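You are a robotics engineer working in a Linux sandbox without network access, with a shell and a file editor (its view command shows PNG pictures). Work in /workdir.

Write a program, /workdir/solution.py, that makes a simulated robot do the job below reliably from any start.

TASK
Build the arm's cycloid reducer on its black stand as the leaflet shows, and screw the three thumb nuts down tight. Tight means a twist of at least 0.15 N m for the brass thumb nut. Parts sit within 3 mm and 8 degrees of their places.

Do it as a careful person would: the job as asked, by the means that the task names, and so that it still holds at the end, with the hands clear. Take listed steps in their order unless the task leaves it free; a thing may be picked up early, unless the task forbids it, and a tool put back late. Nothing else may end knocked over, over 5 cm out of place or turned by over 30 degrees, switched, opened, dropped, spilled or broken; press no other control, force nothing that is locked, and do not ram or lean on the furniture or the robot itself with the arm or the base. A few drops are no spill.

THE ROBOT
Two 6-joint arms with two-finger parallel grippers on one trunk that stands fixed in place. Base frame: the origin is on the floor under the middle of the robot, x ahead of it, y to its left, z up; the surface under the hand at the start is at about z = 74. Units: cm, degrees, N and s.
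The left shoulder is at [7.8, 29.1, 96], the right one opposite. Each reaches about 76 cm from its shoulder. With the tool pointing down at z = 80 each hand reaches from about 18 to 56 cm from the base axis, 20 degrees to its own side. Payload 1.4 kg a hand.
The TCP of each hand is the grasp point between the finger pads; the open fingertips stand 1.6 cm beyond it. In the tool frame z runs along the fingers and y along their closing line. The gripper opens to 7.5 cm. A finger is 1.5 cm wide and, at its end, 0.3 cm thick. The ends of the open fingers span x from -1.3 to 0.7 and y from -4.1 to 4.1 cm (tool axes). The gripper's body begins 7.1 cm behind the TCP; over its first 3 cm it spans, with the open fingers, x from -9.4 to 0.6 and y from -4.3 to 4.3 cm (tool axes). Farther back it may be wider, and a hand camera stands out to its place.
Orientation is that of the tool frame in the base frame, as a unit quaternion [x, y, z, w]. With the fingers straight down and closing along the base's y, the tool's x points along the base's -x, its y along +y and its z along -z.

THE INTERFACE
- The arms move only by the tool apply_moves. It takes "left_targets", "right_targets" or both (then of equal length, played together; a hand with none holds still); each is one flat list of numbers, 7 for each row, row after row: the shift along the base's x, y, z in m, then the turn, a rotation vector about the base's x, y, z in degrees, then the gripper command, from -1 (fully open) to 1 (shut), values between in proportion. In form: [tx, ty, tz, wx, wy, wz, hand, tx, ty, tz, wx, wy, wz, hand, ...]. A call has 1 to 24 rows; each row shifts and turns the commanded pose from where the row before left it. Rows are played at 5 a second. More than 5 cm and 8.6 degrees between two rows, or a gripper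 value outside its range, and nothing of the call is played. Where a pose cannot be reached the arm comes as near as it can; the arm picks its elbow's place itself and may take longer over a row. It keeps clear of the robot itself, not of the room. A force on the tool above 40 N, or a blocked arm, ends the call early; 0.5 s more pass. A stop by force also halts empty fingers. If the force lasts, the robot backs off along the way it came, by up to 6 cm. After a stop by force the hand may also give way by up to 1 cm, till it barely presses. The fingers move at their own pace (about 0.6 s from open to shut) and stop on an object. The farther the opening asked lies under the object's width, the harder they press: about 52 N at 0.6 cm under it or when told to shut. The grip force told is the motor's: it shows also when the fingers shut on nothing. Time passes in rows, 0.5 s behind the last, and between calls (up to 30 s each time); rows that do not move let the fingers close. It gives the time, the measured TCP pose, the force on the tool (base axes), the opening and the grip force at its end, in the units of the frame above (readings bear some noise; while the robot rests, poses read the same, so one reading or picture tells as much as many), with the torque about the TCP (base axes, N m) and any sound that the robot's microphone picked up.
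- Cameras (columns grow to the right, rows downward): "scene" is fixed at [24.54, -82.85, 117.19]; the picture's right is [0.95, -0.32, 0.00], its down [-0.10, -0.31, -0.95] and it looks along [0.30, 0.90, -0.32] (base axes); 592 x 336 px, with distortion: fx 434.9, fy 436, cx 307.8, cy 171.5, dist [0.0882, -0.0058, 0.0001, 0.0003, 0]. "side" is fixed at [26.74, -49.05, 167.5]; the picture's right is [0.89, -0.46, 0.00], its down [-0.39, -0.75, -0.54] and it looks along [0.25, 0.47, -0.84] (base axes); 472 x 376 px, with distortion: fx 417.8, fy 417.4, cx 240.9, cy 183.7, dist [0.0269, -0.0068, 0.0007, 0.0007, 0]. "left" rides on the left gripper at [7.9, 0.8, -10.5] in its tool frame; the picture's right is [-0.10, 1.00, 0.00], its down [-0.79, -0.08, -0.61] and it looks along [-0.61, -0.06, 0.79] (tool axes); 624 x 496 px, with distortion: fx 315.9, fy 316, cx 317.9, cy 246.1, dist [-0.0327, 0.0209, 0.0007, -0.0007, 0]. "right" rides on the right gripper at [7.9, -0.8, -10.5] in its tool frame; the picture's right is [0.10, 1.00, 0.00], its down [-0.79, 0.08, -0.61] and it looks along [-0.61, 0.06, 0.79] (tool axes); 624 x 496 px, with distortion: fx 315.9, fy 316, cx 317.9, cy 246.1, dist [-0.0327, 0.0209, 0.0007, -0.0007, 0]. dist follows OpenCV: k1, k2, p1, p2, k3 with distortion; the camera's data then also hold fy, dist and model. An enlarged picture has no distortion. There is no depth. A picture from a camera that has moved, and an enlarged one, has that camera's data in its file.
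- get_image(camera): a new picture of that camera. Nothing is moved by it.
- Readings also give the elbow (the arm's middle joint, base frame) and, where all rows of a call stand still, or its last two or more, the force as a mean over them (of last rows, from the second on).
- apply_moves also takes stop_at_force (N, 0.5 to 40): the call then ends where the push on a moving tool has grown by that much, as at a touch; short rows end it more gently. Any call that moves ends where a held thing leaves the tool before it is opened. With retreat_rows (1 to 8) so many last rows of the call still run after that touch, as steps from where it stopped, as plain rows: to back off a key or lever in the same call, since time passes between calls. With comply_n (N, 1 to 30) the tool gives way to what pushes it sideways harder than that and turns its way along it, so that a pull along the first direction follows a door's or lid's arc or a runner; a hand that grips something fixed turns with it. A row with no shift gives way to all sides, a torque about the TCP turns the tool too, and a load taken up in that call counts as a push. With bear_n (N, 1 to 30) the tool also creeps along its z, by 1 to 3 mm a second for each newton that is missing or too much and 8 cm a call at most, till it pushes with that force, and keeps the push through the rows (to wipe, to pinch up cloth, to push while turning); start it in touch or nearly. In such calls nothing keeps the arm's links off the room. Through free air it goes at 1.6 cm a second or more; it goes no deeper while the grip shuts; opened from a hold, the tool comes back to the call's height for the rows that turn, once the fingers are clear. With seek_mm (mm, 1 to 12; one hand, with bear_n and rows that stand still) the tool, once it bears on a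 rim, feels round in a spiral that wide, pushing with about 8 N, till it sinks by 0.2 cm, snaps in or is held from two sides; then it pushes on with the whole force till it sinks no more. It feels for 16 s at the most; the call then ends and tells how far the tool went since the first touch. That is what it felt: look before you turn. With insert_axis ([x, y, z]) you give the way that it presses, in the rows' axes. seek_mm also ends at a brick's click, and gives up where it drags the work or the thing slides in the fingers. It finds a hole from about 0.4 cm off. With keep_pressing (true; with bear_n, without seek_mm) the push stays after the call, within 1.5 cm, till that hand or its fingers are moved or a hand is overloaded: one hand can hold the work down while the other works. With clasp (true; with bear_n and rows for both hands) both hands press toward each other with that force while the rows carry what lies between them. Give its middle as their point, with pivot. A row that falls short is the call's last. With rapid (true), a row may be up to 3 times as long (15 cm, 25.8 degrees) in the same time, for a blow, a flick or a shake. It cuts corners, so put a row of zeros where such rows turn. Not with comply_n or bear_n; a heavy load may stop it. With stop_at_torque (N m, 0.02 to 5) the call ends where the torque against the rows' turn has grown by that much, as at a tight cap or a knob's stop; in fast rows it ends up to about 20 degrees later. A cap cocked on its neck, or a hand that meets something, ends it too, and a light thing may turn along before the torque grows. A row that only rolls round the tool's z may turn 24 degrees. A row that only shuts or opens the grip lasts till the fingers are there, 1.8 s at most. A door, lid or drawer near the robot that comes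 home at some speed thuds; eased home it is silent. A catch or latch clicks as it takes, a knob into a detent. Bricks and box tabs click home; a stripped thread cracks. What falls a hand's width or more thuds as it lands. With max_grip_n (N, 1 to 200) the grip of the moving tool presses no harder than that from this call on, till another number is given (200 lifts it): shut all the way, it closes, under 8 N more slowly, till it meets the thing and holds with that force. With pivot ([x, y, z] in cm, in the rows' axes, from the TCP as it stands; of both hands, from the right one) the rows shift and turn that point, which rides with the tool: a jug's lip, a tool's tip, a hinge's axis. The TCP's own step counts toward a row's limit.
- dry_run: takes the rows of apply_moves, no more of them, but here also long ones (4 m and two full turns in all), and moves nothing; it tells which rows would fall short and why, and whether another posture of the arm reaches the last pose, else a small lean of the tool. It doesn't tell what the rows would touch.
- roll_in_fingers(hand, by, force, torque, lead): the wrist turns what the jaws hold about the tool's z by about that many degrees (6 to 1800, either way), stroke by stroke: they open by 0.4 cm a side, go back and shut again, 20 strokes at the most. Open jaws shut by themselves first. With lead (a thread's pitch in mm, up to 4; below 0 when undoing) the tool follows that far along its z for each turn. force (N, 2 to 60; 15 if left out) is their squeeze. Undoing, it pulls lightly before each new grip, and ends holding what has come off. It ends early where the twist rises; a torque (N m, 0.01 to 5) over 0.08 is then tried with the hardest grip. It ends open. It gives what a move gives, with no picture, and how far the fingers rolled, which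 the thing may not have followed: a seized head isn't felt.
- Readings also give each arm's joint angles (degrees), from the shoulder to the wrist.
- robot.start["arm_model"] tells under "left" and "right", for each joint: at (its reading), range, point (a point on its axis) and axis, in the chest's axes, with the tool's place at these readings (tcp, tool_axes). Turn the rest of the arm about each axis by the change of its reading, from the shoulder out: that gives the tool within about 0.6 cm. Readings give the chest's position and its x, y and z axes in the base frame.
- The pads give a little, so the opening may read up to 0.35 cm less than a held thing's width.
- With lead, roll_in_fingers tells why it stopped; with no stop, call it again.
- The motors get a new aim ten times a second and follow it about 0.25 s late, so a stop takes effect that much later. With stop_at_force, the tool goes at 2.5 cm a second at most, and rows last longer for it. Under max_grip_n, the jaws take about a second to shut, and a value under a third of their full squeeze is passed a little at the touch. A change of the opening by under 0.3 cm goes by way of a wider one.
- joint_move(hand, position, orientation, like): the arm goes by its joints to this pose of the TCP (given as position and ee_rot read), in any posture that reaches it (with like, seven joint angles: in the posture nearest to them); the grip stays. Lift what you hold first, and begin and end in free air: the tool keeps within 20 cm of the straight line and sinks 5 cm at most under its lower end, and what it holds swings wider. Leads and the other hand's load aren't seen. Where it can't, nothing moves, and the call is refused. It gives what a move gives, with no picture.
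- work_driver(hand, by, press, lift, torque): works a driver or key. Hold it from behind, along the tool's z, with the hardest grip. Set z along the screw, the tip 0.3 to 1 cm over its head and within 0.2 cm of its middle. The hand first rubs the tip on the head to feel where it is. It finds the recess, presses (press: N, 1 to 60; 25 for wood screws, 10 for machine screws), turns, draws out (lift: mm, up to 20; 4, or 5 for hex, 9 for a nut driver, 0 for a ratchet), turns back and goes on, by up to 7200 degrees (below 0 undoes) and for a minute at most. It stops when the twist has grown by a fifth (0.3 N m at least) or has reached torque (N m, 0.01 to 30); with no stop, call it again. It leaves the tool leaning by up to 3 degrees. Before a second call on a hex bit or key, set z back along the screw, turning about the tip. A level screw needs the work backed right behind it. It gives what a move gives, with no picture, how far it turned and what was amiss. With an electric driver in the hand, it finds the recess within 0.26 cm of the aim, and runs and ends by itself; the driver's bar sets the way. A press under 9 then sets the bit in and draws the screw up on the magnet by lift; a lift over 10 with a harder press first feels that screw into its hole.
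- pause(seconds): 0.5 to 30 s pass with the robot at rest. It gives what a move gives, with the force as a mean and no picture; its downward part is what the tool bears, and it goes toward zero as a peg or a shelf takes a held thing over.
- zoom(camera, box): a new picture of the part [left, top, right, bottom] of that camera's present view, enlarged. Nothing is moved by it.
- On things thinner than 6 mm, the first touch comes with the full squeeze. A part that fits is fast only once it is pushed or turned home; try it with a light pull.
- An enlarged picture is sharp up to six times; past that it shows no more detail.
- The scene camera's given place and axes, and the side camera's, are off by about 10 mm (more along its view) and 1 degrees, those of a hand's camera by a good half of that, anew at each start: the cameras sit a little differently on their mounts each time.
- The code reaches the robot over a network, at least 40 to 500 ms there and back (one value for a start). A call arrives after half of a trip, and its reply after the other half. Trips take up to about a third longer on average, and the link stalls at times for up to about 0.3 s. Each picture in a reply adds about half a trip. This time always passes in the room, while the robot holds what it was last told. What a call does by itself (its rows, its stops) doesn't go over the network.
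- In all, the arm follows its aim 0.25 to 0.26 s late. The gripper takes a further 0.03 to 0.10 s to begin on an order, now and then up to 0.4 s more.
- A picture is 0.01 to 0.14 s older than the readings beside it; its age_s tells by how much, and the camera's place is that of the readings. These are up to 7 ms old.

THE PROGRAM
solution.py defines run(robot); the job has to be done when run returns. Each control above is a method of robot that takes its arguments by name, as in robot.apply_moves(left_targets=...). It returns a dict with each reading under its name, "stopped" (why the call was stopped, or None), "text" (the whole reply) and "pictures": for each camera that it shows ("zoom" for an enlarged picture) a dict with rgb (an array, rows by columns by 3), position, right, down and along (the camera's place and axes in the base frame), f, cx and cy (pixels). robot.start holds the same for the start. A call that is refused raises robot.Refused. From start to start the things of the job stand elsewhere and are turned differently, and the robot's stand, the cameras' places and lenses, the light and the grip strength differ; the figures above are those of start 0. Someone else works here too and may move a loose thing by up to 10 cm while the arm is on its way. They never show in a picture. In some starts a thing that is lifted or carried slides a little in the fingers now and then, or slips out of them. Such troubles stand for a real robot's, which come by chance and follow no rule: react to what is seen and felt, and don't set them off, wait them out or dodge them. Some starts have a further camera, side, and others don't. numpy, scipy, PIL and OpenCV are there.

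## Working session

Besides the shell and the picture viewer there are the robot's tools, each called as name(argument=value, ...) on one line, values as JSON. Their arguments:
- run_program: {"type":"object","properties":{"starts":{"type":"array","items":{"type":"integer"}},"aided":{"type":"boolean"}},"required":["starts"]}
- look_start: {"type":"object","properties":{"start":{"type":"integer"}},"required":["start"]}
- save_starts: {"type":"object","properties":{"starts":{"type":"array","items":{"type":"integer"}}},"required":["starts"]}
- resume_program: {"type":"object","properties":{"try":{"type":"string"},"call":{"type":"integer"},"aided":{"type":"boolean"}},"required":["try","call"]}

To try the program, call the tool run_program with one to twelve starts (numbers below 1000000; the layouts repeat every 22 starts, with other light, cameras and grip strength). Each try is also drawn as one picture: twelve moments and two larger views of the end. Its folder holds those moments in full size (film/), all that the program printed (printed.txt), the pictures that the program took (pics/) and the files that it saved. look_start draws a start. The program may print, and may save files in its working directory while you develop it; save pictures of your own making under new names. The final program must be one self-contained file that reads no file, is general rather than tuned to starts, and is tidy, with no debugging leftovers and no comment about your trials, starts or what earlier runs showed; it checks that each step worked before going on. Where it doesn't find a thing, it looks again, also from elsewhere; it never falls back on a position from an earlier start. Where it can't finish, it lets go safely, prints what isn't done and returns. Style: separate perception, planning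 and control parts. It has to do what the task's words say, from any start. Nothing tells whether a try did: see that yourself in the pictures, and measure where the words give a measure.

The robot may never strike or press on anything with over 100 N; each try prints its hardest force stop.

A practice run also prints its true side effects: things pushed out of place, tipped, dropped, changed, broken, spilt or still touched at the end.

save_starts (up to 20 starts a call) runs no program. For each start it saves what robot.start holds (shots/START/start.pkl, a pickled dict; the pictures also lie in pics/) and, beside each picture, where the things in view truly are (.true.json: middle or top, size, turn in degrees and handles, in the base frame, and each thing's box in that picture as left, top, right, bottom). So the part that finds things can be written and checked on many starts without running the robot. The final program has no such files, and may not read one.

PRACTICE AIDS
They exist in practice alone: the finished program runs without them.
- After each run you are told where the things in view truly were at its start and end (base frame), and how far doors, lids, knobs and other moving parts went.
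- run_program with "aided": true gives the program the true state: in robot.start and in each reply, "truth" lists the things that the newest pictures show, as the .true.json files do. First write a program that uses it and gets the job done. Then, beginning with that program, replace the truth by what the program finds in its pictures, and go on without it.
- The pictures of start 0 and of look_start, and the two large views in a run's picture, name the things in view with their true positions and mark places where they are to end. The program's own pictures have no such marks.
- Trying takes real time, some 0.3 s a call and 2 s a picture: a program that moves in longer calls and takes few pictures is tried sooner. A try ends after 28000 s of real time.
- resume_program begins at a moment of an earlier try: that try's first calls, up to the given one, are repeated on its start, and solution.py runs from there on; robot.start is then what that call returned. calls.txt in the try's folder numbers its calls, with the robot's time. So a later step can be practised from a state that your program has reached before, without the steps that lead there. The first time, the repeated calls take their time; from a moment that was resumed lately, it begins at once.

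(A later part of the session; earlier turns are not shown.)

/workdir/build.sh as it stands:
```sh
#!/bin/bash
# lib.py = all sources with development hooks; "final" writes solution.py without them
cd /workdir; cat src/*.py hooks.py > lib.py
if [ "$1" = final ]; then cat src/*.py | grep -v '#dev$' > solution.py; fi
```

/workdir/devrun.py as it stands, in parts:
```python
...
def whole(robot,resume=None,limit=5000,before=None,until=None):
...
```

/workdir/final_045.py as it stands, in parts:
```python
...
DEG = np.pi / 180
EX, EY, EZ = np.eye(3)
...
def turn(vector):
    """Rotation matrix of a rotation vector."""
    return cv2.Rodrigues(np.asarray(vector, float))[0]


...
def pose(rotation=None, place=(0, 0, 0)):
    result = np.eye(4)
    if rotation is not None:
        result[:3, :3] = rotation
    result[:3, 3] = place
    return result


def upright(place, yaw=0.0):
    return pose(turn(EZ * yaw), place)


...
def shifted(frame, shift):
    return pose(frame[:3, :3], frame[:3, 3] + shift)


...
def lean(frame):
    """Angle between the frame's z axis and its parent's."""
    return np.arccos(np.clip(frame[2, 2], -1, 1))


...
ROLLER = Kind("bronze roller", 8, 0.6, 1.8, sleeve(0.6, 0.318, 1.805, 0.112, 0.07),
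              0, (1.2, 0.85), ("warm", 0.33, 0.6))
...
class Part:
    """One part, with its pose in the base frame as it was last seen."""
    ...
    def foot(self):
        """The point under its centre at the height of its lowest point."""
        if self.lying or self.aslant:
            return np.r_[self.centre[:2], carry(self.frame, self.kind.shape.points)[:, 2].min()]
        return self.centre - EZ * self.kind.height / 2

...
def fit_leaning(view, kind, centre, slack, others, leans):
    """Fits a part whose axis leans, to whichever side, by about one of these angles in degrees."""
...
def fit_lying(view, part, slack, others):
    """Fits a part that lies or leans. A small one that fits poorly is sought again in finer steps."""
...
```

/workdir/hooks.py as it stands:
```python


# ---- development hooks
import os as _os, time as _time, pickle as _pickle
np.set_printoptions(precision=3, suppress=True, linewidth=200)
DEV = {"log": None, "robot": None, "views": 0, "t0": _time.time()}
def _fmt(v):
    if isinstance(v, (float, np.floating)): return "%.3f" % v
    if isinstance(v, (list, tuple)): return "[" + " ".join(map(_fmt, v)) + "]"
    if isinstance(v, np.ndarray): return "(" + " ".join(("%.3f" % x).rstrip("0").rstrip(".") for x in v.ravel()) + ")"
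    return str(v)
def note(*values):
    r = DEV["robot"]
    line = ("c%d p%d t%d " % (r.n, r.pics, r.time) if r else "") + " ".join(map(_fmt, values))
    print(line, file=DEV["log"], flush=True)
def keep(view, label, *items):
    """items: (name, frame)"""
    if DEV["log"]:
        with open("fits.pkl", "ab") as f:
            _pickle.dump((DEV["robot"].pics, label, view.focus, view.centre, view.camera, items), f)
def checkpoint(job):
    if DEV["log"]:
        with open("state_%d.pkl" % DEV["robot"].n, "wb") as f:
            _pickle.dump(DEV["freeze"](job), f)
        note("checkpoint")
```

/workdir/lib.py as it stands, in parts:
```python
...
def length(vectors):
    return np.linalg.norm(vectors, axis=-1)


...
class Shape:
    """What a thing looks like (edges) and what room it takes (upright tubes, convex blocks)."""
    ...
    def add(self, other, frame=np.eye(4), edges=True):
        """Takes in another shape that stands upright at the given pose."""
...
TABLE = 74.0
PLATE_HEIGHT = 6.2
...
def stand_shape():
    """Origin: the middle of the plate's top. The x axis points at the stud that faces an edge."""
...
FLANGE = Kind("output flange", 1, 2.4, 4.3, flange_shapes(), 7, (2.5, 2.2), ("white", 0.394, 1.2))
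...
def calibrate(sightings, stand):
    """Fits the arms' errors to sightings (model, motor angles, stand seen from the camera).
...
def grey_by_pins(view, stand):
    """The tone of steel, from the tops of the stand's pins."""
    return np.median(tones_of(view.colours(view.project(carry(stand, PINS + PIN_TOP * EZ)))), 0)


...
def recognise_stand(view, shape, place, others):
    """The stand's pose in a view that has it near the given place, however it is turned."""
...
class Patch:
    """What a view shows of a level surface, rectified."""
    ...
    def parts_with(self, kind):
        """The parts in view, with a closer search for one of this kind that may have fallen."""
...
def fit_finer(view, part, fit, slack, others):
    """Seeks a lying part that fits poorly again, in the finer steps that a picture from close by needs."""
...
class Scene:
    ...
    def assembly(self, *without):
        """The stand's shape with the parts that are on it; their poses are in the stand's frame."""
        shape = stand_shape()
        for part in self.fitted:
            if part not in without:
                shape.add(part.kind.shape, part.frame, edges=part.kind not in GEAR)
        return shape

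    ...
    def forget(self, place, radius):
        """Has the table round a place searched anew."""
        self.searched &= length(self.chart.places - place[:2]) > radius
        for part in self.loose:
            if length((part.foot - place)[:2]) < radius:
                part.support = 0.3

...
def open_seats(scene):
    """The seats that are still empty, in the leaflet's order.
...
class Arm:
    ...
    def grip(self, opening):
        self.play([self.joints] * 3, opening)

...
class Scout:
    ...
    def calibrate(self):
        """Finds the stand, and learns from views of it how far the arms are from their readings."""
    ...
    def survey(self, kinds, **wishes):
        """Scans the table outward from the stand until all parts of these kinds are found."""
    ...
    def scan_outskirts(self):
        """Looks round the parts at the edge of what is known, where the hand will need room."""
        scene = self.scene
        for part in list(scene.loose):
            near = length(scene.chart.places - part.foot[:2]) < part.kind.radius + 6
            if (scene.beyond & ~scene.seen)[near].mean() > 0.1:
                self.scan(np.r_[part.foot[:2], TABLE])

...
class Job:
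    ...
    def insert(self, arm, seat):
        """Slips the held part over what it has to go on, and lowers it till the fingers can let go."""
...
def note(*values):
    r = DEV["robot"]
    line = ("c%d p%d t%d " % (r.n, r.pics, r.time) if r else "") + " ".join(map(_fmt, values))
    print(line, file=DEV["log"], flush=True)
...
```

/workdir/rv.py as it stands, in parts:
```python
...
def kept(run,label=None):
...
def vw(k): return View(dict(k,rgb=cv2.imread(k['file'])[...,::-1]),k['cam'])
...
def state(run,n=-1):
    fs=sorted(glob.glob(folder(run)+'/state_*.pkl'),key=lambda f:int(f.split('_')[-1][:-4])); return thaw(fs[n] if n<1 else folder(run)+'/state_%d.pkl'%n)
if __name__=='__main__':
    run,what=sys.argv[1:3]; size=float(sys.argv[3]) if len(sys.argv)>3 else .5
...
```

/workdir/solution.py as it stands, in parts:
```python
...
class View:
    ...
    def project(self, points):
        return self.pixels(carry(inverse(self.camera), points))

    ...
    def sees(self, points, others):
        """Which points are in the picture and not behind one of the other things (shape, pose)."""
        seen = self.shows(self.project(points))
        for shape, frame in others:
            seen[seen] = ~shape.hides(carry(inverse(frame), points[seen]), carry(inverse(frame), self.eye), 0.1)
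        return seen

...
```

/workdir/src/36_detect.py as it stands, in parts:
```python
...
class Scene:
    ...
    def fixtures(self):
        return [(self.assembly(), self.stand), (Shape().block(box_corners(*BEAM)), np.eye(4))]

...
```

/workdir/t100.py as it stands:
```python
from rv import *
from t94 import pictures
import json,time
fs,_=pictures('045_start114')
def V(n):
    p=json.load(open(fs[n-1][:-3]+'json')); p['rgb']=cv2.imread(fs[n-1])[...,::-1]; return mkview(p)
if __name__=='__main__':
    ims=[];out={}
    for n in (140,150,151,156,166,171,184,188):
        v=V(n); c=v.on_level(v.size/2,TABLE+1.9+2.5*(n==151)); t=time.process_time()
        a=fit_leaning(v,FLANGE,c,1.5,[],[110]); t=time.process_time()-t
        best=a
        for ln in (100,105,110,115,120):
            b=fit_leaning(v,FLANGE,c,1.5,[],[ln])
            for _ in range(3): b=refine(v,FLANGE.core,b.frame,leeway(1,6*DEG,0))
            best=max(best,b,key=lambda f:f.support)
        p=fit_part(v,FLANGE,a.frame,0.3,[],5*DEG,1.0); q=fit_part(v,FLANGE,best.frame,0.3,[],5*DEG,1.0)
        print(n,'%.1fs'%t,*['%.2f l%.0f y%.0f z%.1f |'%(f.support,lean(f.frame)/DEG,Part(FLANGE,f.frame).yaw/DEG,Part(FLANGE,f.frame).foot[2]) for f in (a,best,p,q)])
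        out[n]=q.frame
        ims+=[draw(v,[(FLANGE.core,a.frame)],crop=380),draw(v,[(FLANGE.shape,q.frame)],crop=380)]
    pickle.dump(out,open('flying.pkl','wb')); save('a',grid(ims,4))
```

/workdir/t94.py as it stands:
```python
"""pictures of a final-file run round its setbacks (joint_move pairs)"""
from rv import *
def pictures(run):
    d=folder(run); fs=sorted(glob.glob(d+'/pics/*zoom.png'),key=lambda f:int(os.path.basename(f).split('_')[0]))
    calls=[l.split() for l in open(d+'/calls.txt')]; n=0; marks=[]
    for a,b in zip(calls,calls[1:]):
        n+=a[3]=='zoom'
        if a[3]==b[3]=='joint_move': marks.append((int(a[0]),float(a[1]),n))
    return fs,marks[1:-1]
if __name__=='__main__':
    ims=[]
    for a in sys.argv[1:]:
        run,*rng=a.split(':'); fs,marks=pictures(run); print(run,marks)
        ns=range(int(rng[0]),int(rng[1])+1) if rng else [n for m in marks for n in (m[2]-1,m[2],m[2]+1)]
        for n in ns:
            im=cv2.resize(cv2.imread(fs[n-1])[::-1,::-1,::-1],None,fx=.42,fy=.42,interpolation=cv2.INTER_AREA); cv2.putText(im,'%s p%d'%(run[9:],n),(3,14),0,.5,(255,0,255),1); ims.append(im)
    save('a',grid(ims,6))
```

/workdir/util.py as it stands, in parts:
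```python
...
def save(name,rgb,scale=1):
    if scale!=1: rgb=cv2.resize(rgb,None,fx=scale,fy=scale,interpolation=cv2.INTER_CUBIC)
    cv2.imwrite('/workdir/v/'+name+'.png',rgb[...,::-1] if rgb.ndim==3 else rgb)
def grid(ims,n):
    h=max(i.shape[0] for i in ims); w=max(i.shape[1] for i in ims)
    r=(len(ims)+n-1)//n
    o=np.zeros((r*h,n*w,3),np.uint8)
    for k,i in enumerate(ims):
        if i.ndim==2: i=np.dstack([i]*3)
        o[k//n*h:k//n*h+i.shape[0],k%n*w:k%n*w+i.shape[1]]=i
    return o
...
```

```bash
cd /workdir && cat > t102.py <<'E'
from t100 import *
import final_045 as O, t100
for run,ns in (('045_start114',[118]),):
  for n in ns:
    v=V(n); rng=np.random.default_rng(0)
    for _ in range(10):
        c=np.array([37.8,-28.78,74.55])+rng.normal(0,.3,3); a=fit_leaning(v,ROLLER,c,1.2,[],[90]); q=Part(ROLLER,shifted(a.frame,c-Part(ROLLER,a.frame).centre)); b=fit_finer(v,q,a,1.2,[])
        o=O.fit_lying(v,O.Part(O.ROLLER,upright(c)@pose(turn(EY*np.pi/2))@upright(-EZ*.9)),1.2,[])
        print('first %.2f  045 %.2f z%.1f  new %.2f z%.1f lean %.1f'%(a.support,o.support,Part(ROLLER,o.frame).foot[2],b.support,Part(ROLLER,b.frame).foot[2],lean(b.frame)/DEG))
E
python t102.py; sed -n '/^class Seat/,/^def [^o]/p' src/*.py | head -70; sed -n '/^def open_seats/,/^def /p' src/*.py; sed -n '/^class Arm:/,/def steady/p' src/50_arm.py | head -60
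```

```text
first 0.33  045 0.58 z73.9  new 0.58 z73.9 lean 90.0
first 0.25  045 0.51 z73.9  new 0.51 z73.9 lean 89.8
first 0.28  045 0.42 z74.3  new 0.42 z74.3 lean 90.0
first 0.37  045 0.58 z73.9  new 0.58 z73.9 lean 89.8
first 0.43  045 0.58 z73.9  new 0.58 z73.9 lean 89.9
first 0.25  045 0.59 z73.9  new 0.59 z73.9 lean 89.9
first 0.30  045 0.43 z72.7  new 0.43 z72.7 lean 90.1
first 0.27  045 0.57 z73.9  new 0.57 z73.9 lean 90.2
first 0.36  045 0.58 z73.9  new 0.58 z73.9 lean 89.9
first 0.28  045 0.58 z73.9  new 0.58 z73.9 lean 89.9
class Seat:
    """A place on the stand for a part of one kind; heights are those of the part's underside.

    entry: the height at which the part meets what it has to slip over. release: the height at which
    the fingers let go. slack: how far off its place it may be as it enters.
    """

    def __init__(self, kind, place, yaw, entry, slack, release=None):
        self.kind, self.frame, self.entry, self.slack = kind, upright(place, yaw), entry, slack
        self.height = self.frame[2, 3]
        self.release = self.height if release is None else release

    def at(self, height):
        return shifted(self.frame, EZ * (height - self.height))


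def open_seats(scene):
    """The seats that are still empty, in the leaflet's order.

    The rollers begin where they turn the disc into mesh most easily; the studs are taken from the far side.
    """
    pins = sorted(PINS, key=lambda pin: abs(abs(wrap(heading(pin) - CAM_YAW)) - 62 * DEG))
    studs = sorted(STUDS, key=lambda stud: -length(carry(scene.stand, stud)))
    seats = [Seat(CAM, ECCENTRIC, CAM_YAW, SPIGOT_TOP, 0.1),
             Seat(SMALL_BEARING, ECCENTRIC, 0, CAM.height, 0.07),
             Seat(DISC, ECCENTRIC, scene.disc_yaw, SMALL_BEARING.height, 0.09, release=0.4),
             *(Seat(ROLLER, pin, 0, PIN_TOP, 0.1, release=0.55) for pin in pins),
             Seat(FLANGE, 0.265 * EZ, scene.disc_yaw, 1.565, 0.11),
             Seat(LARGE_BEARING, 1.4 * EZ, 0, 4.565, 0.12, release=1.6),
             *(Seat(SPACER, stud, 0, STUD_TOP, 0.11) for stud in studs),
             Seat(COVER, SPACER.height * EZ, 0, STUD_TOP, 0.11),
             *(Seat(NUT, stud + THREAD_START * EZ, 0, STUD_TOP, 0.09) for stud in studs)]
    return [seat for seat in seats
            if not any(part.kind is seat.kind and length(part.foot - seat.frame[:3, 3]) < 1 for part in scene.fitted)]


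class Obstacles:
    """What the hand has to keep off: upright boxes with rounded corners, on a map of the ground's height."""

    def __init__(self, scene, *without):
        self.chart, self.ground, self.shunned = scene.chart, scene.ground, scene.shunned
        boxes = [(*BEAM.mean(0)[:2], 0, *(BEAM[1] - BEAM[0])[:2] / 2 - 0.5, 0.5, BEAM[1, 2])]
        boxes += [(6, y, 0, 0, 0, 6, 100) for y in (30, -30)]
        shape = Shape()
        if scene.stand is not None:
            shape.add(scene.assembly(*without), scene.stand, edges=False)
            boxes += [(*scene.stand[:2, 3], heading(scene.stand[:, 0]), half, half, 0.5, top)
                      for half, top in ((7.4, TABLE + PLATE_HEIGHT), (8.2, TABLE + 0.7))]
        for part in scene.loose:
            if part not in without and part.lying:
                boxes.append((*part.foot[:2], part.yaw, part.kind.height / 2 - 0.3, part.kind.radius - 0.3, 0.3,
                              part.foot[2] + 2 * part.kind.radius))
            elif part not in without:
                shape.add(part.kind.shape, upright(part.foot, part.yaw), edges=False)
        columns = np.unique(shape.tubes[:, [0, 1, 3, 5]], axis=0)
        self.boxes = np.array(boxes + [(x, y, 0, 0, 0, radius, top) for x, y, radius, top in columns])

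    def _near(self, points, reach):
        """For each box, the points within reach of it, how far beside it they are and how far above."""
        low, high = points.min(0) - reach, points.max(0) + reach
        for x, y, yaw, half_x, half_y, radius, top in self.boxes:
            size = np.hypot(half_x, half_y) + radius
            if top > low[2] and low[0] - size < x < high[0] + size and low[1] - size < y < high[1] + size:
                index = np.nonzero(points[:, 2] < top + reach)[0]
                local = np.abs((points[index, :2] - (x, y)) @ turn(EZ * yaw)[:2, :2]) - (half_x, half_y)
                yield index, length(local.clip(0)) + local.max(1).clip(None, 0) - radius, points[index, 2] - top

    def clearance(self, points, ground=True):
        flat = points.reshape(-1, 3)
        free = flat[:, 2] - ground * self.ground[self.chart.cells(flat)]
def open_seats(scene):
    """The seats that are still empty, in the leaflet's order.

    The rollers begin where they turn the disc into mesh most easily; the studs are taken from the far side.
    """
    pins = sorted(PINS, key=lambda pin: abs(abs(wrap(heading(pin) - CAM_YAW)) - 62 * DEG))
    studs = sorted(STUDS, key=lambda stud: -length(carry(scene.stand, stud)))
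    seats = [Seat(CAM, ECCENTRIC, CAM_YAW, SPIGOT_TOP, 0.1),
             Seat(SMALL_BEARING, ECCENTRIC, 0, CAM.height, 0.07),
             Seat(DISC, ECCENTRIC, scene.disc_yaw, SMALL_BEARING.height, 0.09, release=0.4),
             *(Seat(ROLLER, pin, 0, PIN_TOP, 0.1, release=0.55) for pin in pins),
             Seat(FLANGE, 0.265 * EZ, scene.disc_yaw, 1.565, 0.11),
             Seat(LARGE_BEARING, 1.4 * EZ, 0, 4.565, 0.12, release=1.6),
             *(Seat(SPACER, stud, 0, STUD_TOP, 0.11) for stud in studs),
             Seat(COVER, SPACER.height * EZ, 0, STUD_TOP, 0.11),
             *(Seat(NUT, stud + THREAD_START * EZ, 0, STUD_TOP, 0.09) for stud in studs)]
    return [seat for seat in seats
            if not any(part.kind is seat.kind and length(part.foot - seat.frame[:3, 3]) < 1 for part in scene.fitted)]


class Obstacles:
    """What the hand has to keep off: upright boxes with rounded corners, on a map of the ground's height."""

    def __init__(self, scene, *without):
        self.chart, self.ground, self.shunned = scene.chart, scene.ground, scene.shunned
        boxes = [(*BEAM.mean(0)[:2], 0, *(BEAM[1] - BEAM[0])[:2] / 2 - 0.5, 0.5, BEAM[1, 2])]
        boxes += [(6, y, 0, 0, 0, 6, 100) for y in (30, -30)]
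        shape = Shape()
        if scene.stand is not None:
            shape.add(scene.assembly(*without), scene.stand, edges=False)
            boxes += [(*scene.stand[:2, 3], heading(scene.stand[:, 0]), half, half, 0.5, top)
                      for half, top in ((7.4, TABLE + PLATE_HEIGHT), (8.2, TABLE + 0.7))]
        for part in scene.loose:
            if part not in without and part.lying:
                boxes.append((*part.foot[:2], part.yaw, part.kind.height / 2 - 0.3, part.kind.radius - 0.3, 0.3,
                              part.foot[2] + 2 * part.kind.radius))
            elif part not in without:
                shape.add(part.kind.shape, upright(part.foot, part.yaw), edges=False)
        columns = np.unique(shape.tubes[:, [0, 1, 3, 5]], axis=0)
        self.boxes = np.array(boxes + [(x, y, 0, 0, 0, radius, top) for x, y, radius, top in columns])

    def _near(self, points, reach):
        """For each box, the points within reach of it, how far beside it they are and how far above."""
        low, high = points.min(0) - reach, points.max(0) + reach
        for x, y, yaw, half_x, half_y, radius, top in self.boxes:
            size = np.hypot(half_x, half_y) + radius
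            if top > low[2] and low[0] - size < x < high[0] + size and low[1] - size < y < high[1] + size:
                index = np.nonzero(points[:, 2] < top + reach)[0]
                local = np.abs((points[index, :2] - (x, y)) @ turn(EZ * yaw)[:2, :2]) - (half_x, half_y)
                yield index, length(local.clip(0)) + local.max(1).clip(None, 0) - radius, points[index, 2] - top

    def clearance(self, points, ground=True):
        flat = points.reshape(-1, 3)
        free = flat[:, 2] - ground * self.ground[self.chart.cells(flat)]
        for index, beside, above in self._near(flat, 2):
            free[index] = np.minimum(free[index], np.maximum(beside, above))
        return free.reshape(points.shape[:-1])

    def intrusion(self, centres, radii):
        """How deep each ball reaches into a box; a thin post may pass between the points of a skin, but not this."""
        flat, gaps = centres.reshape(-1, 3), np.full(centres.size // 3, np.inf)
        for index, beside, above in self._near(flat, radii.max()):
            gaps[index] = np.minimum(gaps[index], np.hypot(beside.clip(0), above.clip(0)))
        return (radii - gaps.reshape(centres.shape[:-1])).clip(0)

    def lift(self, points, margin):
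        """How far each point has to rise to pass over everything by the margin."""
        flat = points.reshape(-1, 3)
        free = flat[:, 2] - self.ground[self.chart.cells(flat)]
        by_beam = length(flat[:, :2] - flat[:, :2].clip(*BEAM[:, :2])) < 4.5
        free[by_beam] = np.minimum(free, flat[:, 2] - BEAM[1, 2] - 2.5)[by_beam]
        for index, beside, above in self._near(flat, margin):
            free[index] = np.minimum(free[index], np.where(beside < margin, above, np.inf))
        return np.maximum(margin - free, 0).reshape(points.shape[:-1])


def poses_of(axes, places):
class Arm:
    """Moves one arm. Its joints are soft and stick, so each command leads the joint by its friction."""

    FRICTION = DEG * np.array([0.28, 0.85, 0.6, 0.53, 0.44, 0.38])
    STIFFNESS = 100 * np.array([80, 80, 80, 20, 10, 10])
    WRIST = np.array([0, 0, 0, 1, 1, 1])

    def __init__(self, robot, hand):
        self.robot, self.hand = robot, hand
        self.model = ArmModel(hand)
        self.kinematics = self.model.kinematics
        self._read(robot.start)
        self.steady()
        self.opening = WIDEST
        self.drift = DEG * np.array([0, 0, 0, 0.15, 0, 0])
        self.load = None
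        self.told_mounts = []

    @property
    def tool(self):
        return self.model.tool(self.joints)

    @property
    def held(self):
        """The pose of the part in the fingers."""
        return self.tool @ self.load.frame

    @property
    def holding(self):
        return self.gap > self.opening + 0.25

    @property
    def fingers(self):
        return finger_shape(max(self.gap, self.load.kind.width) if self.load else self.gap), self.tool

    def _read(self, reply):
        self.told = pose(Rotation.from_quat(reply[self.hand + "_ee_rot"]).as_matrix(), reply[self.hand + "_position"])
        self._match(self.kinematics.from_reading(reply[self.hand + "_joint angles"]), self.told, 0.0005)
        self.gap = reply[self.hand + "_finger_gap"]
        self.force = np.array(reply.get(self.hand + "_mean force", reply[self.hand + "_force"]))  #dev
        self.torque = np.array(reply[self.hand + "_ft_torque"])

    def _match(self, joints, told, doubt):
        """Sharpens coarse joint angles by the tool's pose as the robot tells it."""
        tool = self.kinematics.forward(joints)
        weights = np.repeat([200, 1000], 3)
        miss = weights * np.r_[told[:3, 3] - tool[:3, 3], turn_vector(told @ inverse(tool))]
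        jacobian = weights[:, None] * self.kinematics.jacobian(joints, tool[:3, 3])
        self.joints = joints + np.linalg.solve(jacobian.T @ jacobian + np.eye(6) / doubt ** 2, jacobian.T @ miss)

    def _rows(self, commands, openings):
        """The robot's rows for a list of joint commands, rounded as it rounds them."""
        rows = []
        for joints, opening in zip(commands, openings):
            goal = self.kinematics.forward(np.clip(joints, *self.kinematics.limits.T))
            shift, spin = goal[:3, 3] - self.aim[:3, 3], turn_vector(goal @ inverse(self.aim)) / DEG
            count = int(max(length(shift) / 4.95, length(spin) / 8.5)) + 1
            shift, spin = (shift / count).round(2), (spin / count).round(2)
            self.aim = pose(turn(spin * count * DEG) @ self.aim[:3, :3], self.aim[:3, 3] + shift * count)
            rows += [[*shift / 100, *spin, np.clip(1 - 2 * opening / WIDEST, -1, 1)]] * count
```

```bash
cd /workdir && ./build.sh && cat > sol_fallen.py <<'E'
import sys; sys.path.insert(0,'/workdir')
from devrun import *
from lib import Part, upright, open_seats, Shape, FLANGE, TABLE, PLATE_HEIGHT
def before(job):
    sc=job.scene; sc.stand=upright((48.5,6.0,TABLE+PLATE_HEIGHT))
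    for seat in open_seats(sc)[:11]: sc.seat(Part(seat.kind,seat.frame))
    asm,fitted,bare=sc.assembly(),sc.fitted,lib.stand_shape
    for a in job.arms.values(): a.grip(lib.WIDEST)
    sc.fitted=[]; lib.stand_shape=lambda: Shape().add(asm)
    job.scout.calibrate()
    sc.fitted=fitted; lib.stand_shape=bare
    lib.note('stand',sc.stand)
    job.scout.survey([k for k in lib.KINDS if k is not FLANGE]); job.scout.scan_outskirts()
    sc.forget(np.array([40,15,80.]),22)
def run(robot): whole(robot,limit=2400,before=before)
E
cp sol_fallen.py solution.py
```

```text
(no output)
```

resume_program(try="045_start114", call=370)

```text
start 114: the program ran to its end; ended at 2586 s after 541 calls; force stops 0; side effects: none; picture: runs/046_start114/film.png
truly, at the start (base frame, cm): eccentric cam middle [36.7, 0.6, 74.5], turned -153.0 degrees; small red bearing middle [35.3, 16.4, 74.5], turned 90.0 degrees; lobed disc middle [61.6, 19.3, 74.5], turned 123.0 degrees; bronze roller middle [65.2, -15.6, 74.9], turned -141.0 degrees; bronze roller middle [50.9, 22.9, 74.9], turned 104.0 degrees; bronze roller middle [64.4, -19.8, 74.9], turned -3.0 degrees; bronze roller middle [65.4, -1.9, 74.9], turned -161.0 degrees; bronze roller middle [38.2, -29.2, 74.6], turned -179.0 degrees; bronze roller middle [50.0, 27.7, 74.9], turned 31.0 degrees; bronze roller middle [40.3, -13.2, 75.9], turned 118.0 degrees; bronze roller middle [66.5, -26.5, 74.9], turned -73.0 degrees; output flange middle [38.6, 26.4, 76.1], turned -91.0 degrees; large black bearing middle [56.4, 39.7, 74.5], turned 117.0 degrees; reducer cover middle [22.4, 18.4, 75.0], turned -179.0 degrees; white spacer middle [49.4, -21.2, 74.9], turned 150.0 degrees; white spacer middle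 [37.0, -5.3, 74.9], turned -134.0 degrees
truly, at the end (base frame, cm): eccentric cam middle [48.5, 5.8, 80.7], turned -90.0 degrees; small red bearing middle [48.5, 5.9, 80.7], turned 83.0 degrees; lobed disc middle [48.5, 5.8, 80.7], turned 115.0 degrees; bronze roller middle [48.5, 2.6, 81.1], turned -111.0 degrees; bronze roller middle [46.1, 3.6, 81.1], turned 73.0 degrees; bronze roller middle [50.9, 8.4, 81.1], turned 32.0 degrees; bronze roller middle [46.1, 8.4, 81.1], turned -119.0 degrees; bronze roller middle [48.5, 9.4, 81.1], turned -36.0 degrees; bronze roller middle [50.9, 3.6, 81.1], turned -6.0 degrees; bronze roller middle [51.9, 6.0, 81.1], turned 135.0 degrees; bronze roller middle [45.1, 6.0, 81.1], turned -38.0 degrees; output flange middle [38.0, 12.9, 75.9], turned 10.0 degrees; large black bearing middle [56.4, 39.7, 74.5], turned 117.0 degrees; reducer cover middle [22.4, 18.4, 75.0], turned -179.0 degrees; white spacer middle [49.4, -21.2, 74.9], turned 150.0 degrees; white spacer middle [37.0, -5.3, 74.9], turned -134.0 degrees
Setback: the output flange was not found
Setback: the output flange was not found
Setback: the output flange was not found
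Setback: the output flange was not found
EXC SystemExit('time limit')
```

```bash
cd /workdir && cp final_045.py solution.py; grep -E "stand|sighting|flange|SETBACK|inspect|real" runs/046_start114/notes.txt | cut -c1-220 | head -50; cat > t103.py <<'E'
from rv import *
st=state('046_start114'); sc=st.scene
P0=np.array([38,12.9,75.9])+sc.stand[:3,3]-(48.5,6,80.2)
ks=[k for k in kept('046_start114','scan') if k['file']]
good=[]
for k in ks:
    v=vw(k)
    if v.sees(P0[None],sc.fixtures())[0]: good.append(k)
if __name__=='__main__':
    print(len(ks),[k['n'] for k in good],st.scout.greys); ims=[]
    for k in good[:24]:
        v=vw(k); im=v.rgb.copy(); cv2.circle(im,tuple(int(x) for x in v.project(P0)),70,(255,0,255),1); im=cv2.resize(im[::-1,::-1],None,fx=.42,fy=.42,interpolation=cv2.INTER_AREA); cv2.putText(im,'p%d'%k['n'],(3,14),0,.5,(255,0,255),1); ims.append(im)
    save('a',grid(ims,6))
E
python t103.py; sed -n '/^def has_colour/,/^def /p;/^def colour_masks/,/^def /p' src/36_detect.py; sed -n '/def take_in/,/def map_ground/p;/def over_stand/,/^$/p;/def fixtures/,/^$/p;/def lose/,/^$/p' src/36_detect.py
```

```text
c7 p1 t828 stand [0.586 0.560 0.557 0.561]
c10 p3 t841 sighting left 0.604 0 (-0.012 0.012 -0.037 -0.002 0.002 -0)
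c12 p4 t844 sighting left 0.617 0 (0.015 0.098 0.056 -0 0.003 0.002)
c14 p5 t847 sighting left 0.616 0 (0.053 0.005 0.009 -0.001 0.002 -0.001)
c16 p6 t850 sighting left 0.600 0 (0.072 0.243 -0.105 -0.002 -0.002 0.004)
c18 p7 t854 sighting left 0.593 0 (0.114 0.316 -0.065 0.002 -0.001 0.004)
c20 p8 t856 sighting left 0.624 0 (0.041 0.016 -0.031 0.004 -0.003 0.003)
c22 p9 t861 sighting left 0.618 0 (0.031 -0.052 0.05 -0.001 0.001 -0.003)
c24 p10 t864 sighting left 0.607 0 (0.221 0.179 0.04 -0.001 -0.006 0.004)
c27 p11 t875 stand [0.626 0.595 0.592 0.595]
c30 p13 t886 sighting right 0.646 0 (-0.048 0.102 0.031 0.003 -0 -0)
c32 p14 t890 sighting right 0.669 0 (0.052 -0.044 0.033 0.005 0.005 -0.003)
c34 p15 t895 sighting right 0.682 0 (0.089 -0.174 -0.023 0.001 0.002 -0.002)
c36 p16 t898 sighting right 0.637 0 (-0.134 0.135 0.039 -0.002 -0.001 0.002)
c38 p17 t901 sighting right 0.650 0 (0.094 -0.082 0.133 -0 -0.004 -0.001)
c40 p18 t904 sighting right 0.649 0 (0.043 -0.163 -0.008 0 0.001 -0.005)
c42 p19 t909 sighting right 0.648 0 (0.144 -0.286 -0.047 -0 -0.008 -0.005)
c44 p20 t912 sighting right 0.649 0 (-0.073 -0.032 0.051 -0.001 -0.006 0.001)
c44 p20 t912 stand (1 0.014 0 48.099 -0.014 1 0 5.712 0 0 1 80.199 0 0 0 1)
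c106 p44 t1084 fallen output flange 0.159 0.190 (63.252 4.772 71.436) 1.866 True False
c106 p44 t1084 fallen output flange 0.155 0.308 (59.229 -15.435 71.581) 86.005 False True
c113 p46 t1110 fallen output flange 0.175 0.266 (31.256 11.81 69.987) 6.793 True True
c119 p49 t1121 fallen output flange 0.176 0.279 (31.729 11.803 69.557) 7.671 True True
c124 p51 t1136 fallen output flange 0.108 0.000 (52.54 11.504 74.215) 12.000 False False
c124 p51 t1136 fallen output flange 0.105 0.000 (55.399 5.959 74.224) 12.000 False False
c126 p52 t1144 fallen output flange 0.123 0.318 (47.452 5.33 77.911) 11.516 False True
c126 p52 t1144 fallen output flange 0.125 0.297 (47.019 5.294 78.351) 7.819 False True
c126 p52 t1144 fallen output flange 0.116 0.232 (45.028 5.073 82.628) 94.258 False True
c128 p53 t1161 fallen output flange 0.147 0.332 (48.045 6.943 76.272) 34.584 False True
c128 p53 t1161 fallen output flange 0.146 0.296 (47.599 4.552 80.497) 112.869 False True
c128 p53 t1161 fallen output flange 0.151 0.321 (47.5 4.102 81.022) 116.198 False True
c133 p54 t1191 fallen output flange 0.152 0.298 (59.263 -15.396 71.463) 85.341 False True
c133 p54 t1191 fallen output flange 0.140 0.137 (63.691 4.335 70.207) 13.457 True False
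c154 p63 t1248 fallen output flange 0.125 0.233 (58.681 -12.541 69.565) 7.647 True True
c160 p65 t1269 fallen output flange 0.140 0.302 (64.384 4.886 70.11) 5.327 True True
c160 p65 t1269 fallen output flange 0.104 0.000 (54.697 4.933 74.247) 12.000 False False
c164 p67 t1280 fallen output flange 0.132 0.227 (62.409 4.666 71.539) 31.100 False True
c173 p70 t1310 fallen output flange 0.136 0.317 (47.619 5.087 77.888) 10.134 False True
c173 p70 t1310 fallen output flange 0.132 0.307 (47.293 5.055 78.242) 8.434 False True
c173 p70 t1310 fallen output flange 0.116 0.242 (45.381 4.858 82.435) 94.826 False True
c175 p71 t1324 fallen output flange 0.148 0.341 (48.071 6.923 76.294) 34.272 False True
c175 p71 t1324 fallen output flange 0.146 0.304 (47.996 6.073 77.451) 34.661 False True
c175 p71 t1324 fallen output flange 0.144 0.289 (47.275 3.984 81.375) 111.538 False True
c180 p72 t1351 fallen output flange 0.165 0.278 (59.08 -15.829 71.858) 94.089 False True
c187 p74 t1378 fallen output flange 0.174 0.246 (30.616 10.714 71.837) 4.682 True True
c209 p83 t1431 fallen output flange 0.138 0.209 (57.201 -12.831 72.386) 113.765 False True
c209 p83 t1431 fallen output flange 0.124 0.000 (51.189 4.067 74.264) 12.000 False False
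c209 p83 t1431 fallen output flange 0.120 0.168 (63.726 5.525 71.155) 36.872 False True
c213 p85 t1443 fallen output flange 0.123 0.379 (46.345 6.996 79.53) 113.625 False True
c213 p85 t1443 fallen output flange 0.126 0.372 (46.337 7.016 79.573) 113.197 False True
162 [23, 27, 28, 46, 47, 48, 56, 64, 74, 76, 78, 91, 95, 105, 113, 119, 123, 136, 139, 150, 158, 164, 167, 179, 182, 192, 204, 207] {'left': array([ 0.288, -0.208,  4.946], dtype=float32), 'right': array([ 0.224, -0.253,  5.028], dtype=float32)}
def colour_masks(colours, grey, valid=True):
    """Sorts pixels by their tone next to that of steel."""
    red, blue, light = np.moveaxis(tones_of(cv2.GaussianBlur(colours, (0, 0), 0.7)) - grey, -1, 0)
    warm = red - blue > 0.2
    masks = {"table": (red < -0.1) & (red > -0.45) & (np.abs(blue - 0.01) < 0.09) & (light > -0.9),
             "warm": warm, "blue": blue > 0.13,
             "white": (np.abs(red) < 0.1) & ~warm & (blue < 0.13) & (light > -0.35),
             "dark": (red > -0.17) & ~warm & (light < -0.25)}
    return {name: mask & valid for name, mask in masks.items()}


def has_colour(view, part, grey):
def has_colour(view, part, grey):
    """Whether the side of a part that faces up has its kind's colour."""
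    kind, around = part.kind, toward(np.arange(12) * np.pi / 6)
    top = carry(part.frame, np.mean(kind.face) * around + kind.height * EZ)
    colours = view.colours(view.project([part.centre + 0.25 * around if part.lying else top]))
    return colour_masks(colours, grey)[kind.colour].mean() > 0.45


def peaks(score, floor, apart, most):
    def lose(self, part, radius):
        """Has a part looked for anew."""
        self.loose = [other for other in self.loose if other is not part]
        self.forget(part.foot, radius)

    def over_stand(self, part):
        return np.abs(carry(inverse(self.stand), part.foot)[:2]).max() < 8.2

    def fixtures(self):
        return [(self.assembly(), self.stand), (Shape().block(box_corners(*BEAM)), np.eye(4))]

    def take_in(self, patch, parts):
        """Notes the parts in a patch of the table, and where something else covers it."""
        explained = np.zeros(patch.valid.shape, np.uint8)
        outlines = [carry(self.stand, box_corners((-9.5, -9.5, -PLATE_HEIGHT), (9.5, 9.5, 1)))]
        for part in self.loose + parts:
            rim = (part.kind.radius + 0.5) * toward(np.arange(12) * np.pi / 6)
            outlines.append(carry(part.frame, np.vstack([rim, rim + EZ * part.kind.height])))
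        for points in outlines:
            shadow = patch.view.on_level(patch.view.project(points), TABLE)[:, :2]
            if patch.view.sees(points, ()).any():
                cells = ((shadow - patch.chart.low) / patch.chart.cell).clip(-3000, 3000)
                cv2.fillConvexPoly(explained, cv2.convexHull(cells.astype(np.int32)), 1)
        cells = patch.chart.cells(self.chart.places)
        shown = length(patch.chart.places[cells] - self.chart.places) < 0.1
        shown &= patch.view.sees(self.chart.points(TABLE), patch.others)
        self.seen |= shown
        self.searched |= self.chart.share(shown & patch.view.sees(self.chart.points(TABLE + 2.5), ()), 0, 1.6) > 0.97
        bare = shown & (patch.chart.share(patch.masks["table"], 0, 0.3)[cells] > 0.8)
        self.bare |= bare
        self.covered |= shown & ~patch.masks["table"][cells] & (explained[cells] == 0)
        for cover in (part for part in parts if part.kind is COVER):  # its clear plate would pass for a tray
            self.covered &= length(self.chart.places - cover.foot[:2]) > COVER.radius + 1.5
        self.map_ground()
        empty = self.chart.share(bare, 0, 2) > 0.98
        tray = self.chart.share(self.ground > TABLE, 1.5, 3) > 0.3
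        for part in parts:
            part.settle(patch.view.eye, TABLE + TRAY_HEIGHT * tray[self.chart.cells(part.foot)])
        known = [part for part in self.loose + self.doubtful if not empty[self.chart.cells(part.foot)]]
        parts = distinct(parts + known)
        self.doubtful = [part for part in parts if self.beyond[self.chart.cells(part.foot)]]
        self.loose = [part for part in parts if part not in self.doubtful]

    def map_ground(self):
```

View /workdir/v/a.png

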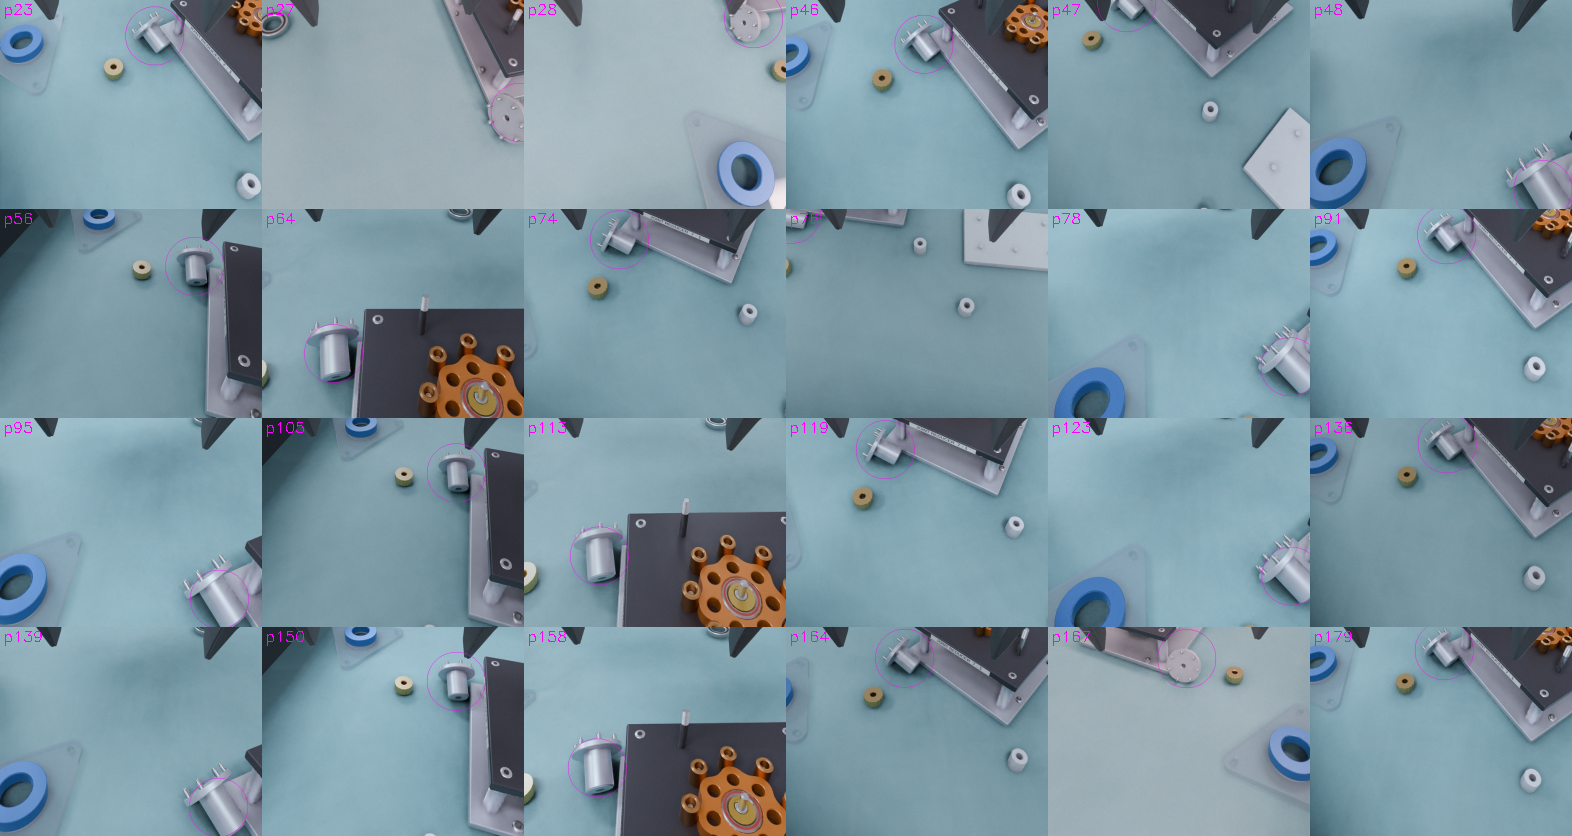

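```bash
cd /workdir && cat > t104.py <<'E'
from t100 import *
from t103 import good,sc,st
G={}
for hand,ns in (('left',range(4,11)),('right',range(15,21))):
    gs=[]
    for n in ns:
        v=V(n); f=upright((48.5,6,80.2)); d=length(v.eye-f[:3,3])
        fit=recognise_stand(v,stand_shape(),f[:3,3],[])
        if fit.support>.42: gs.append(grey_by_pins(v,fit.frame)); print(hand,n,v.eye,gs[-1])
        if len(gs)>2: break
    G[hand]=np.median(gs,0)
print(G); pickle.dump(G,open('greys114.pkl','wb'))
for k in good:
    if k['n'] in (46,56,64,74,91):
        v=vw(k); p=Patch(v,k['items'][0][1][:3,3],sc.fixtures(),G['left'])
        print('RESULT',k['n'],[(q.foot,round(q.support,2),q.lying) for q in p.parts_with(FLANGE) if q.kind is FLANGE])
E
timeout 500 python t104.py | grep -v "^stand"
```

```text
left 4 [ 38.77  12.11 101.47] [0.064 0.039 5.039]
left 5 [36.26  2.84 95.98] [0.065 0.038 5.034]
left 6 [ 30.5    9.6  108.88] [0.063 0.034 5.041]
right 15 [44.56 -6.79 94.41] [-0.031  0.048  5.157]
right 16 [ 39.53 -12.92 106.73] [-0.03   0.047  5.167]
right 17 [45.14 -4.58 99.05] [-0.021  0.056  5.103]
{'left': array([0.064, 0.038, 5.039], dtype=float32), 'right': array([-0.03 ,  0.048,  5.157], dtype=float32)}
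fallen output flange 0.624 0.327 (40.698 9.403 74.769) 114.721 True True
fallen output flange 0.569 0.375 (41.784 2.983 72.867) 114.492 True True
fallen output flange 0.308 0.340 (40.22 -0.574 75.579) 114.363 False True
RESULT 46 []
fallen output flange 0.465 0.227 (41.371 -0.914 73.889) 95.732 False True
fallen output flange 0.369 0.269 (37.967 11.085 74.905) 95.694 True True
fallen output flange 0.269 0.345 (41.748 5.365 72.791) 99.781 False True
RESULT 56 []
fallen output flange 0.263 0.655 (37.638 13.015 73.959) 110.672 False True
RESULT 64 []
fallen output flange 0.644 0.280 (40.382 8.592 73.19) 41.895 False False
fallen output flange 0.599 0.270 (40.509 1.101 72.627) 44.516 False False
fallen output flange 0.271 0.233 (40.412 -0.295 72.936) 42.270 False False
RESULT 74 []
fallen output flange 0.634 0.385 (41.764 10.599 72.939) 117.188 True True
fallen output flange 0.593 0.439 (41.169 4.357 73.919) 117.664 True True
fallen output flange 0.301 0.236 (40.669 -0.182 74.672) 112.278 True True
RESULT 91 []
```

```bash
cd /workdir && sed -n '/^def stand_shape/,/^$/p' src/25_things.py; sed -n '/def parts_with/,/^def /p' src/36_detect.py; sed -n '/^class Chart/,/^def /p' src/*.py | head -50; sed -n '/^def peaks/,/^$/p' src/36_detect.py
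```

```text
def stand_shape():
    """Origin: the middle of the plate's top. The x axis points at the stud that faces an edge."""
    shape = Shape(0.15)
    for at in PINS:
        shape.ring(0.3, 1.066, at, -1, 14).ring(0.183, 1.21, at, 0, 10).ring(0.3, 0, at, 1, 10)
        shape.wall(0.3, 0.1, 0.9, at, 3).tube(0, 0.3, 0, 1.066, at).tube(0, 0.183, 0, 1.21, at)
    for at in STUDS:
        shape.wall(0.3, 2.7, 3.7, at, 6).ring(0.2, 4.01, at, 0, 10).ring(0.3, 2.72, at, 0, 12)
        shape.tube(0, 0.3, 0, 3.89, at)
    shape.ring(0.255, 2.2, outside=-1, count=14).ring(0.155, SPIGOT_TOP, count=10)
    shape.tube(0, 0.255, 0, 2.2).tube(0, 0.155, 0, SPIGOT_TOP)
    for outward in toward(np.arange(4) * np.pi / 2):
        along = np.cross(EZ, outward)
        corner, middle = 6.6 * (outward + along), 7.786 * outward - 0.135 * EZ
        shape.ring(0.449, 0.016, corner, -1, 20).ring(0.197, 0.016, corner, 1, 12)
        shape.line(middle - 7 * along, middle + 7 * along, outward, 25)
    return shape.block(box_corners([-7.7, -7.7, -0.8], [7.7, 7.7, -0.1]))

    def parts_with(self, kind):
        """The parts in view, with a closer search for one of this kind that may have fallen."""
        view, found = self.view, self.parts()
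        best = max((part.support for part in found if part.kind is kind), default=0.43)
        if kind not in LEANS or best > 0.6:
            return found
        radius, mask = min(kind.radius, 2.6), self.masks[kind.colour]
        score = self.chart.share(mask, 0, radius) - self.chart.share(mask, 1.4 * radius, 1.8 * radius)
        for cell in peaks(score, 0.1, 2 * radius / self.chart.cell, 3):
            centre = view.on_level(view.project(np.r_[self.chart.places[cell], self.level]), self.level + 1.9)
            fit = fit_leaning(view, kind, centre, 1.5, self.others, LEANS[kind])
            part = Part(kind, fit.frame, fit.support)
            note("fallen", kind.name, score[cell], fit.support, part.foot, lean(part.frame) / DEG, has_colour(view, part, self.grey), top_shown(view, part, self.others))  #dev
            if (fit.support > best + 0.12 and abs(part.foot[2] - self.level) < 1.5
                    and has_colour(view, part, self.grey) and top_shown(view, part, self.others)):
                return [other for other in found if other.kind is not kind] + [part]
        return found


def fit_leaning(view, kind, centre, slack, others, leans):
class Chart:
    """A level grid of square cells; its pictures have x along the columns and y along the rows."""

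    def __init__(self, low, high, cell):
        self.low, self.cell = np.array(low[:2], float), cell
        self.places = np.stack(np.meshgrid(*(np.arange(a, b, cell) for a, b in zip(self.low, high))), -1)

    def cells(self, points):
        cells = np.round((np.asarray(points)[..., :2] - self.low) / self.cell).astype(int)
        return tuple(cells[..., axis].clip(0, self.places.shape[1 - axis] - 1) for axis in (1, 0))

    def points(self, height):
        return np.dstack([self.places, np.full(self.places.shape[:2], height)])

    def pixels(self, view, height):
        return view.project(self.points(height)).astype(np.float32)

    def annulus(self, inner, outer):
        reach = int(outer / self.cell) + 1
        radii = np.hypot(*np.mgrid[-reach:reach + 1, -reach:reach + 1]) * self.cell
        return ((radii >= inner) & (radii <= outer)).astype(np.uint8)

    def share(self, mask, inner, outer):
        """For each cell, the share of a ring around it that the mask fills."""
        kernel = self.annulus(inner, outer).astype(np.float32)
        return cv2.filter2D(mask.astype(np.float32), -1, kernel / kernel.sum(), borderType=cv2.BORDER_CONSTANT)


def tones_of(colours):
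def peaks(score, floor, apart, most):
    """Rows and columns of the highest peaks of a score."""
    score, found = score.astype(np.float32), []
    while len(found) < most and score.max() > floor:
        row, column = np.unravel_index(score.argmax(), score.shape)
        found.append((row, column))
        cv2.circle(score, (int(column), int(row)), int(apart), 0, -1)
    return found
```

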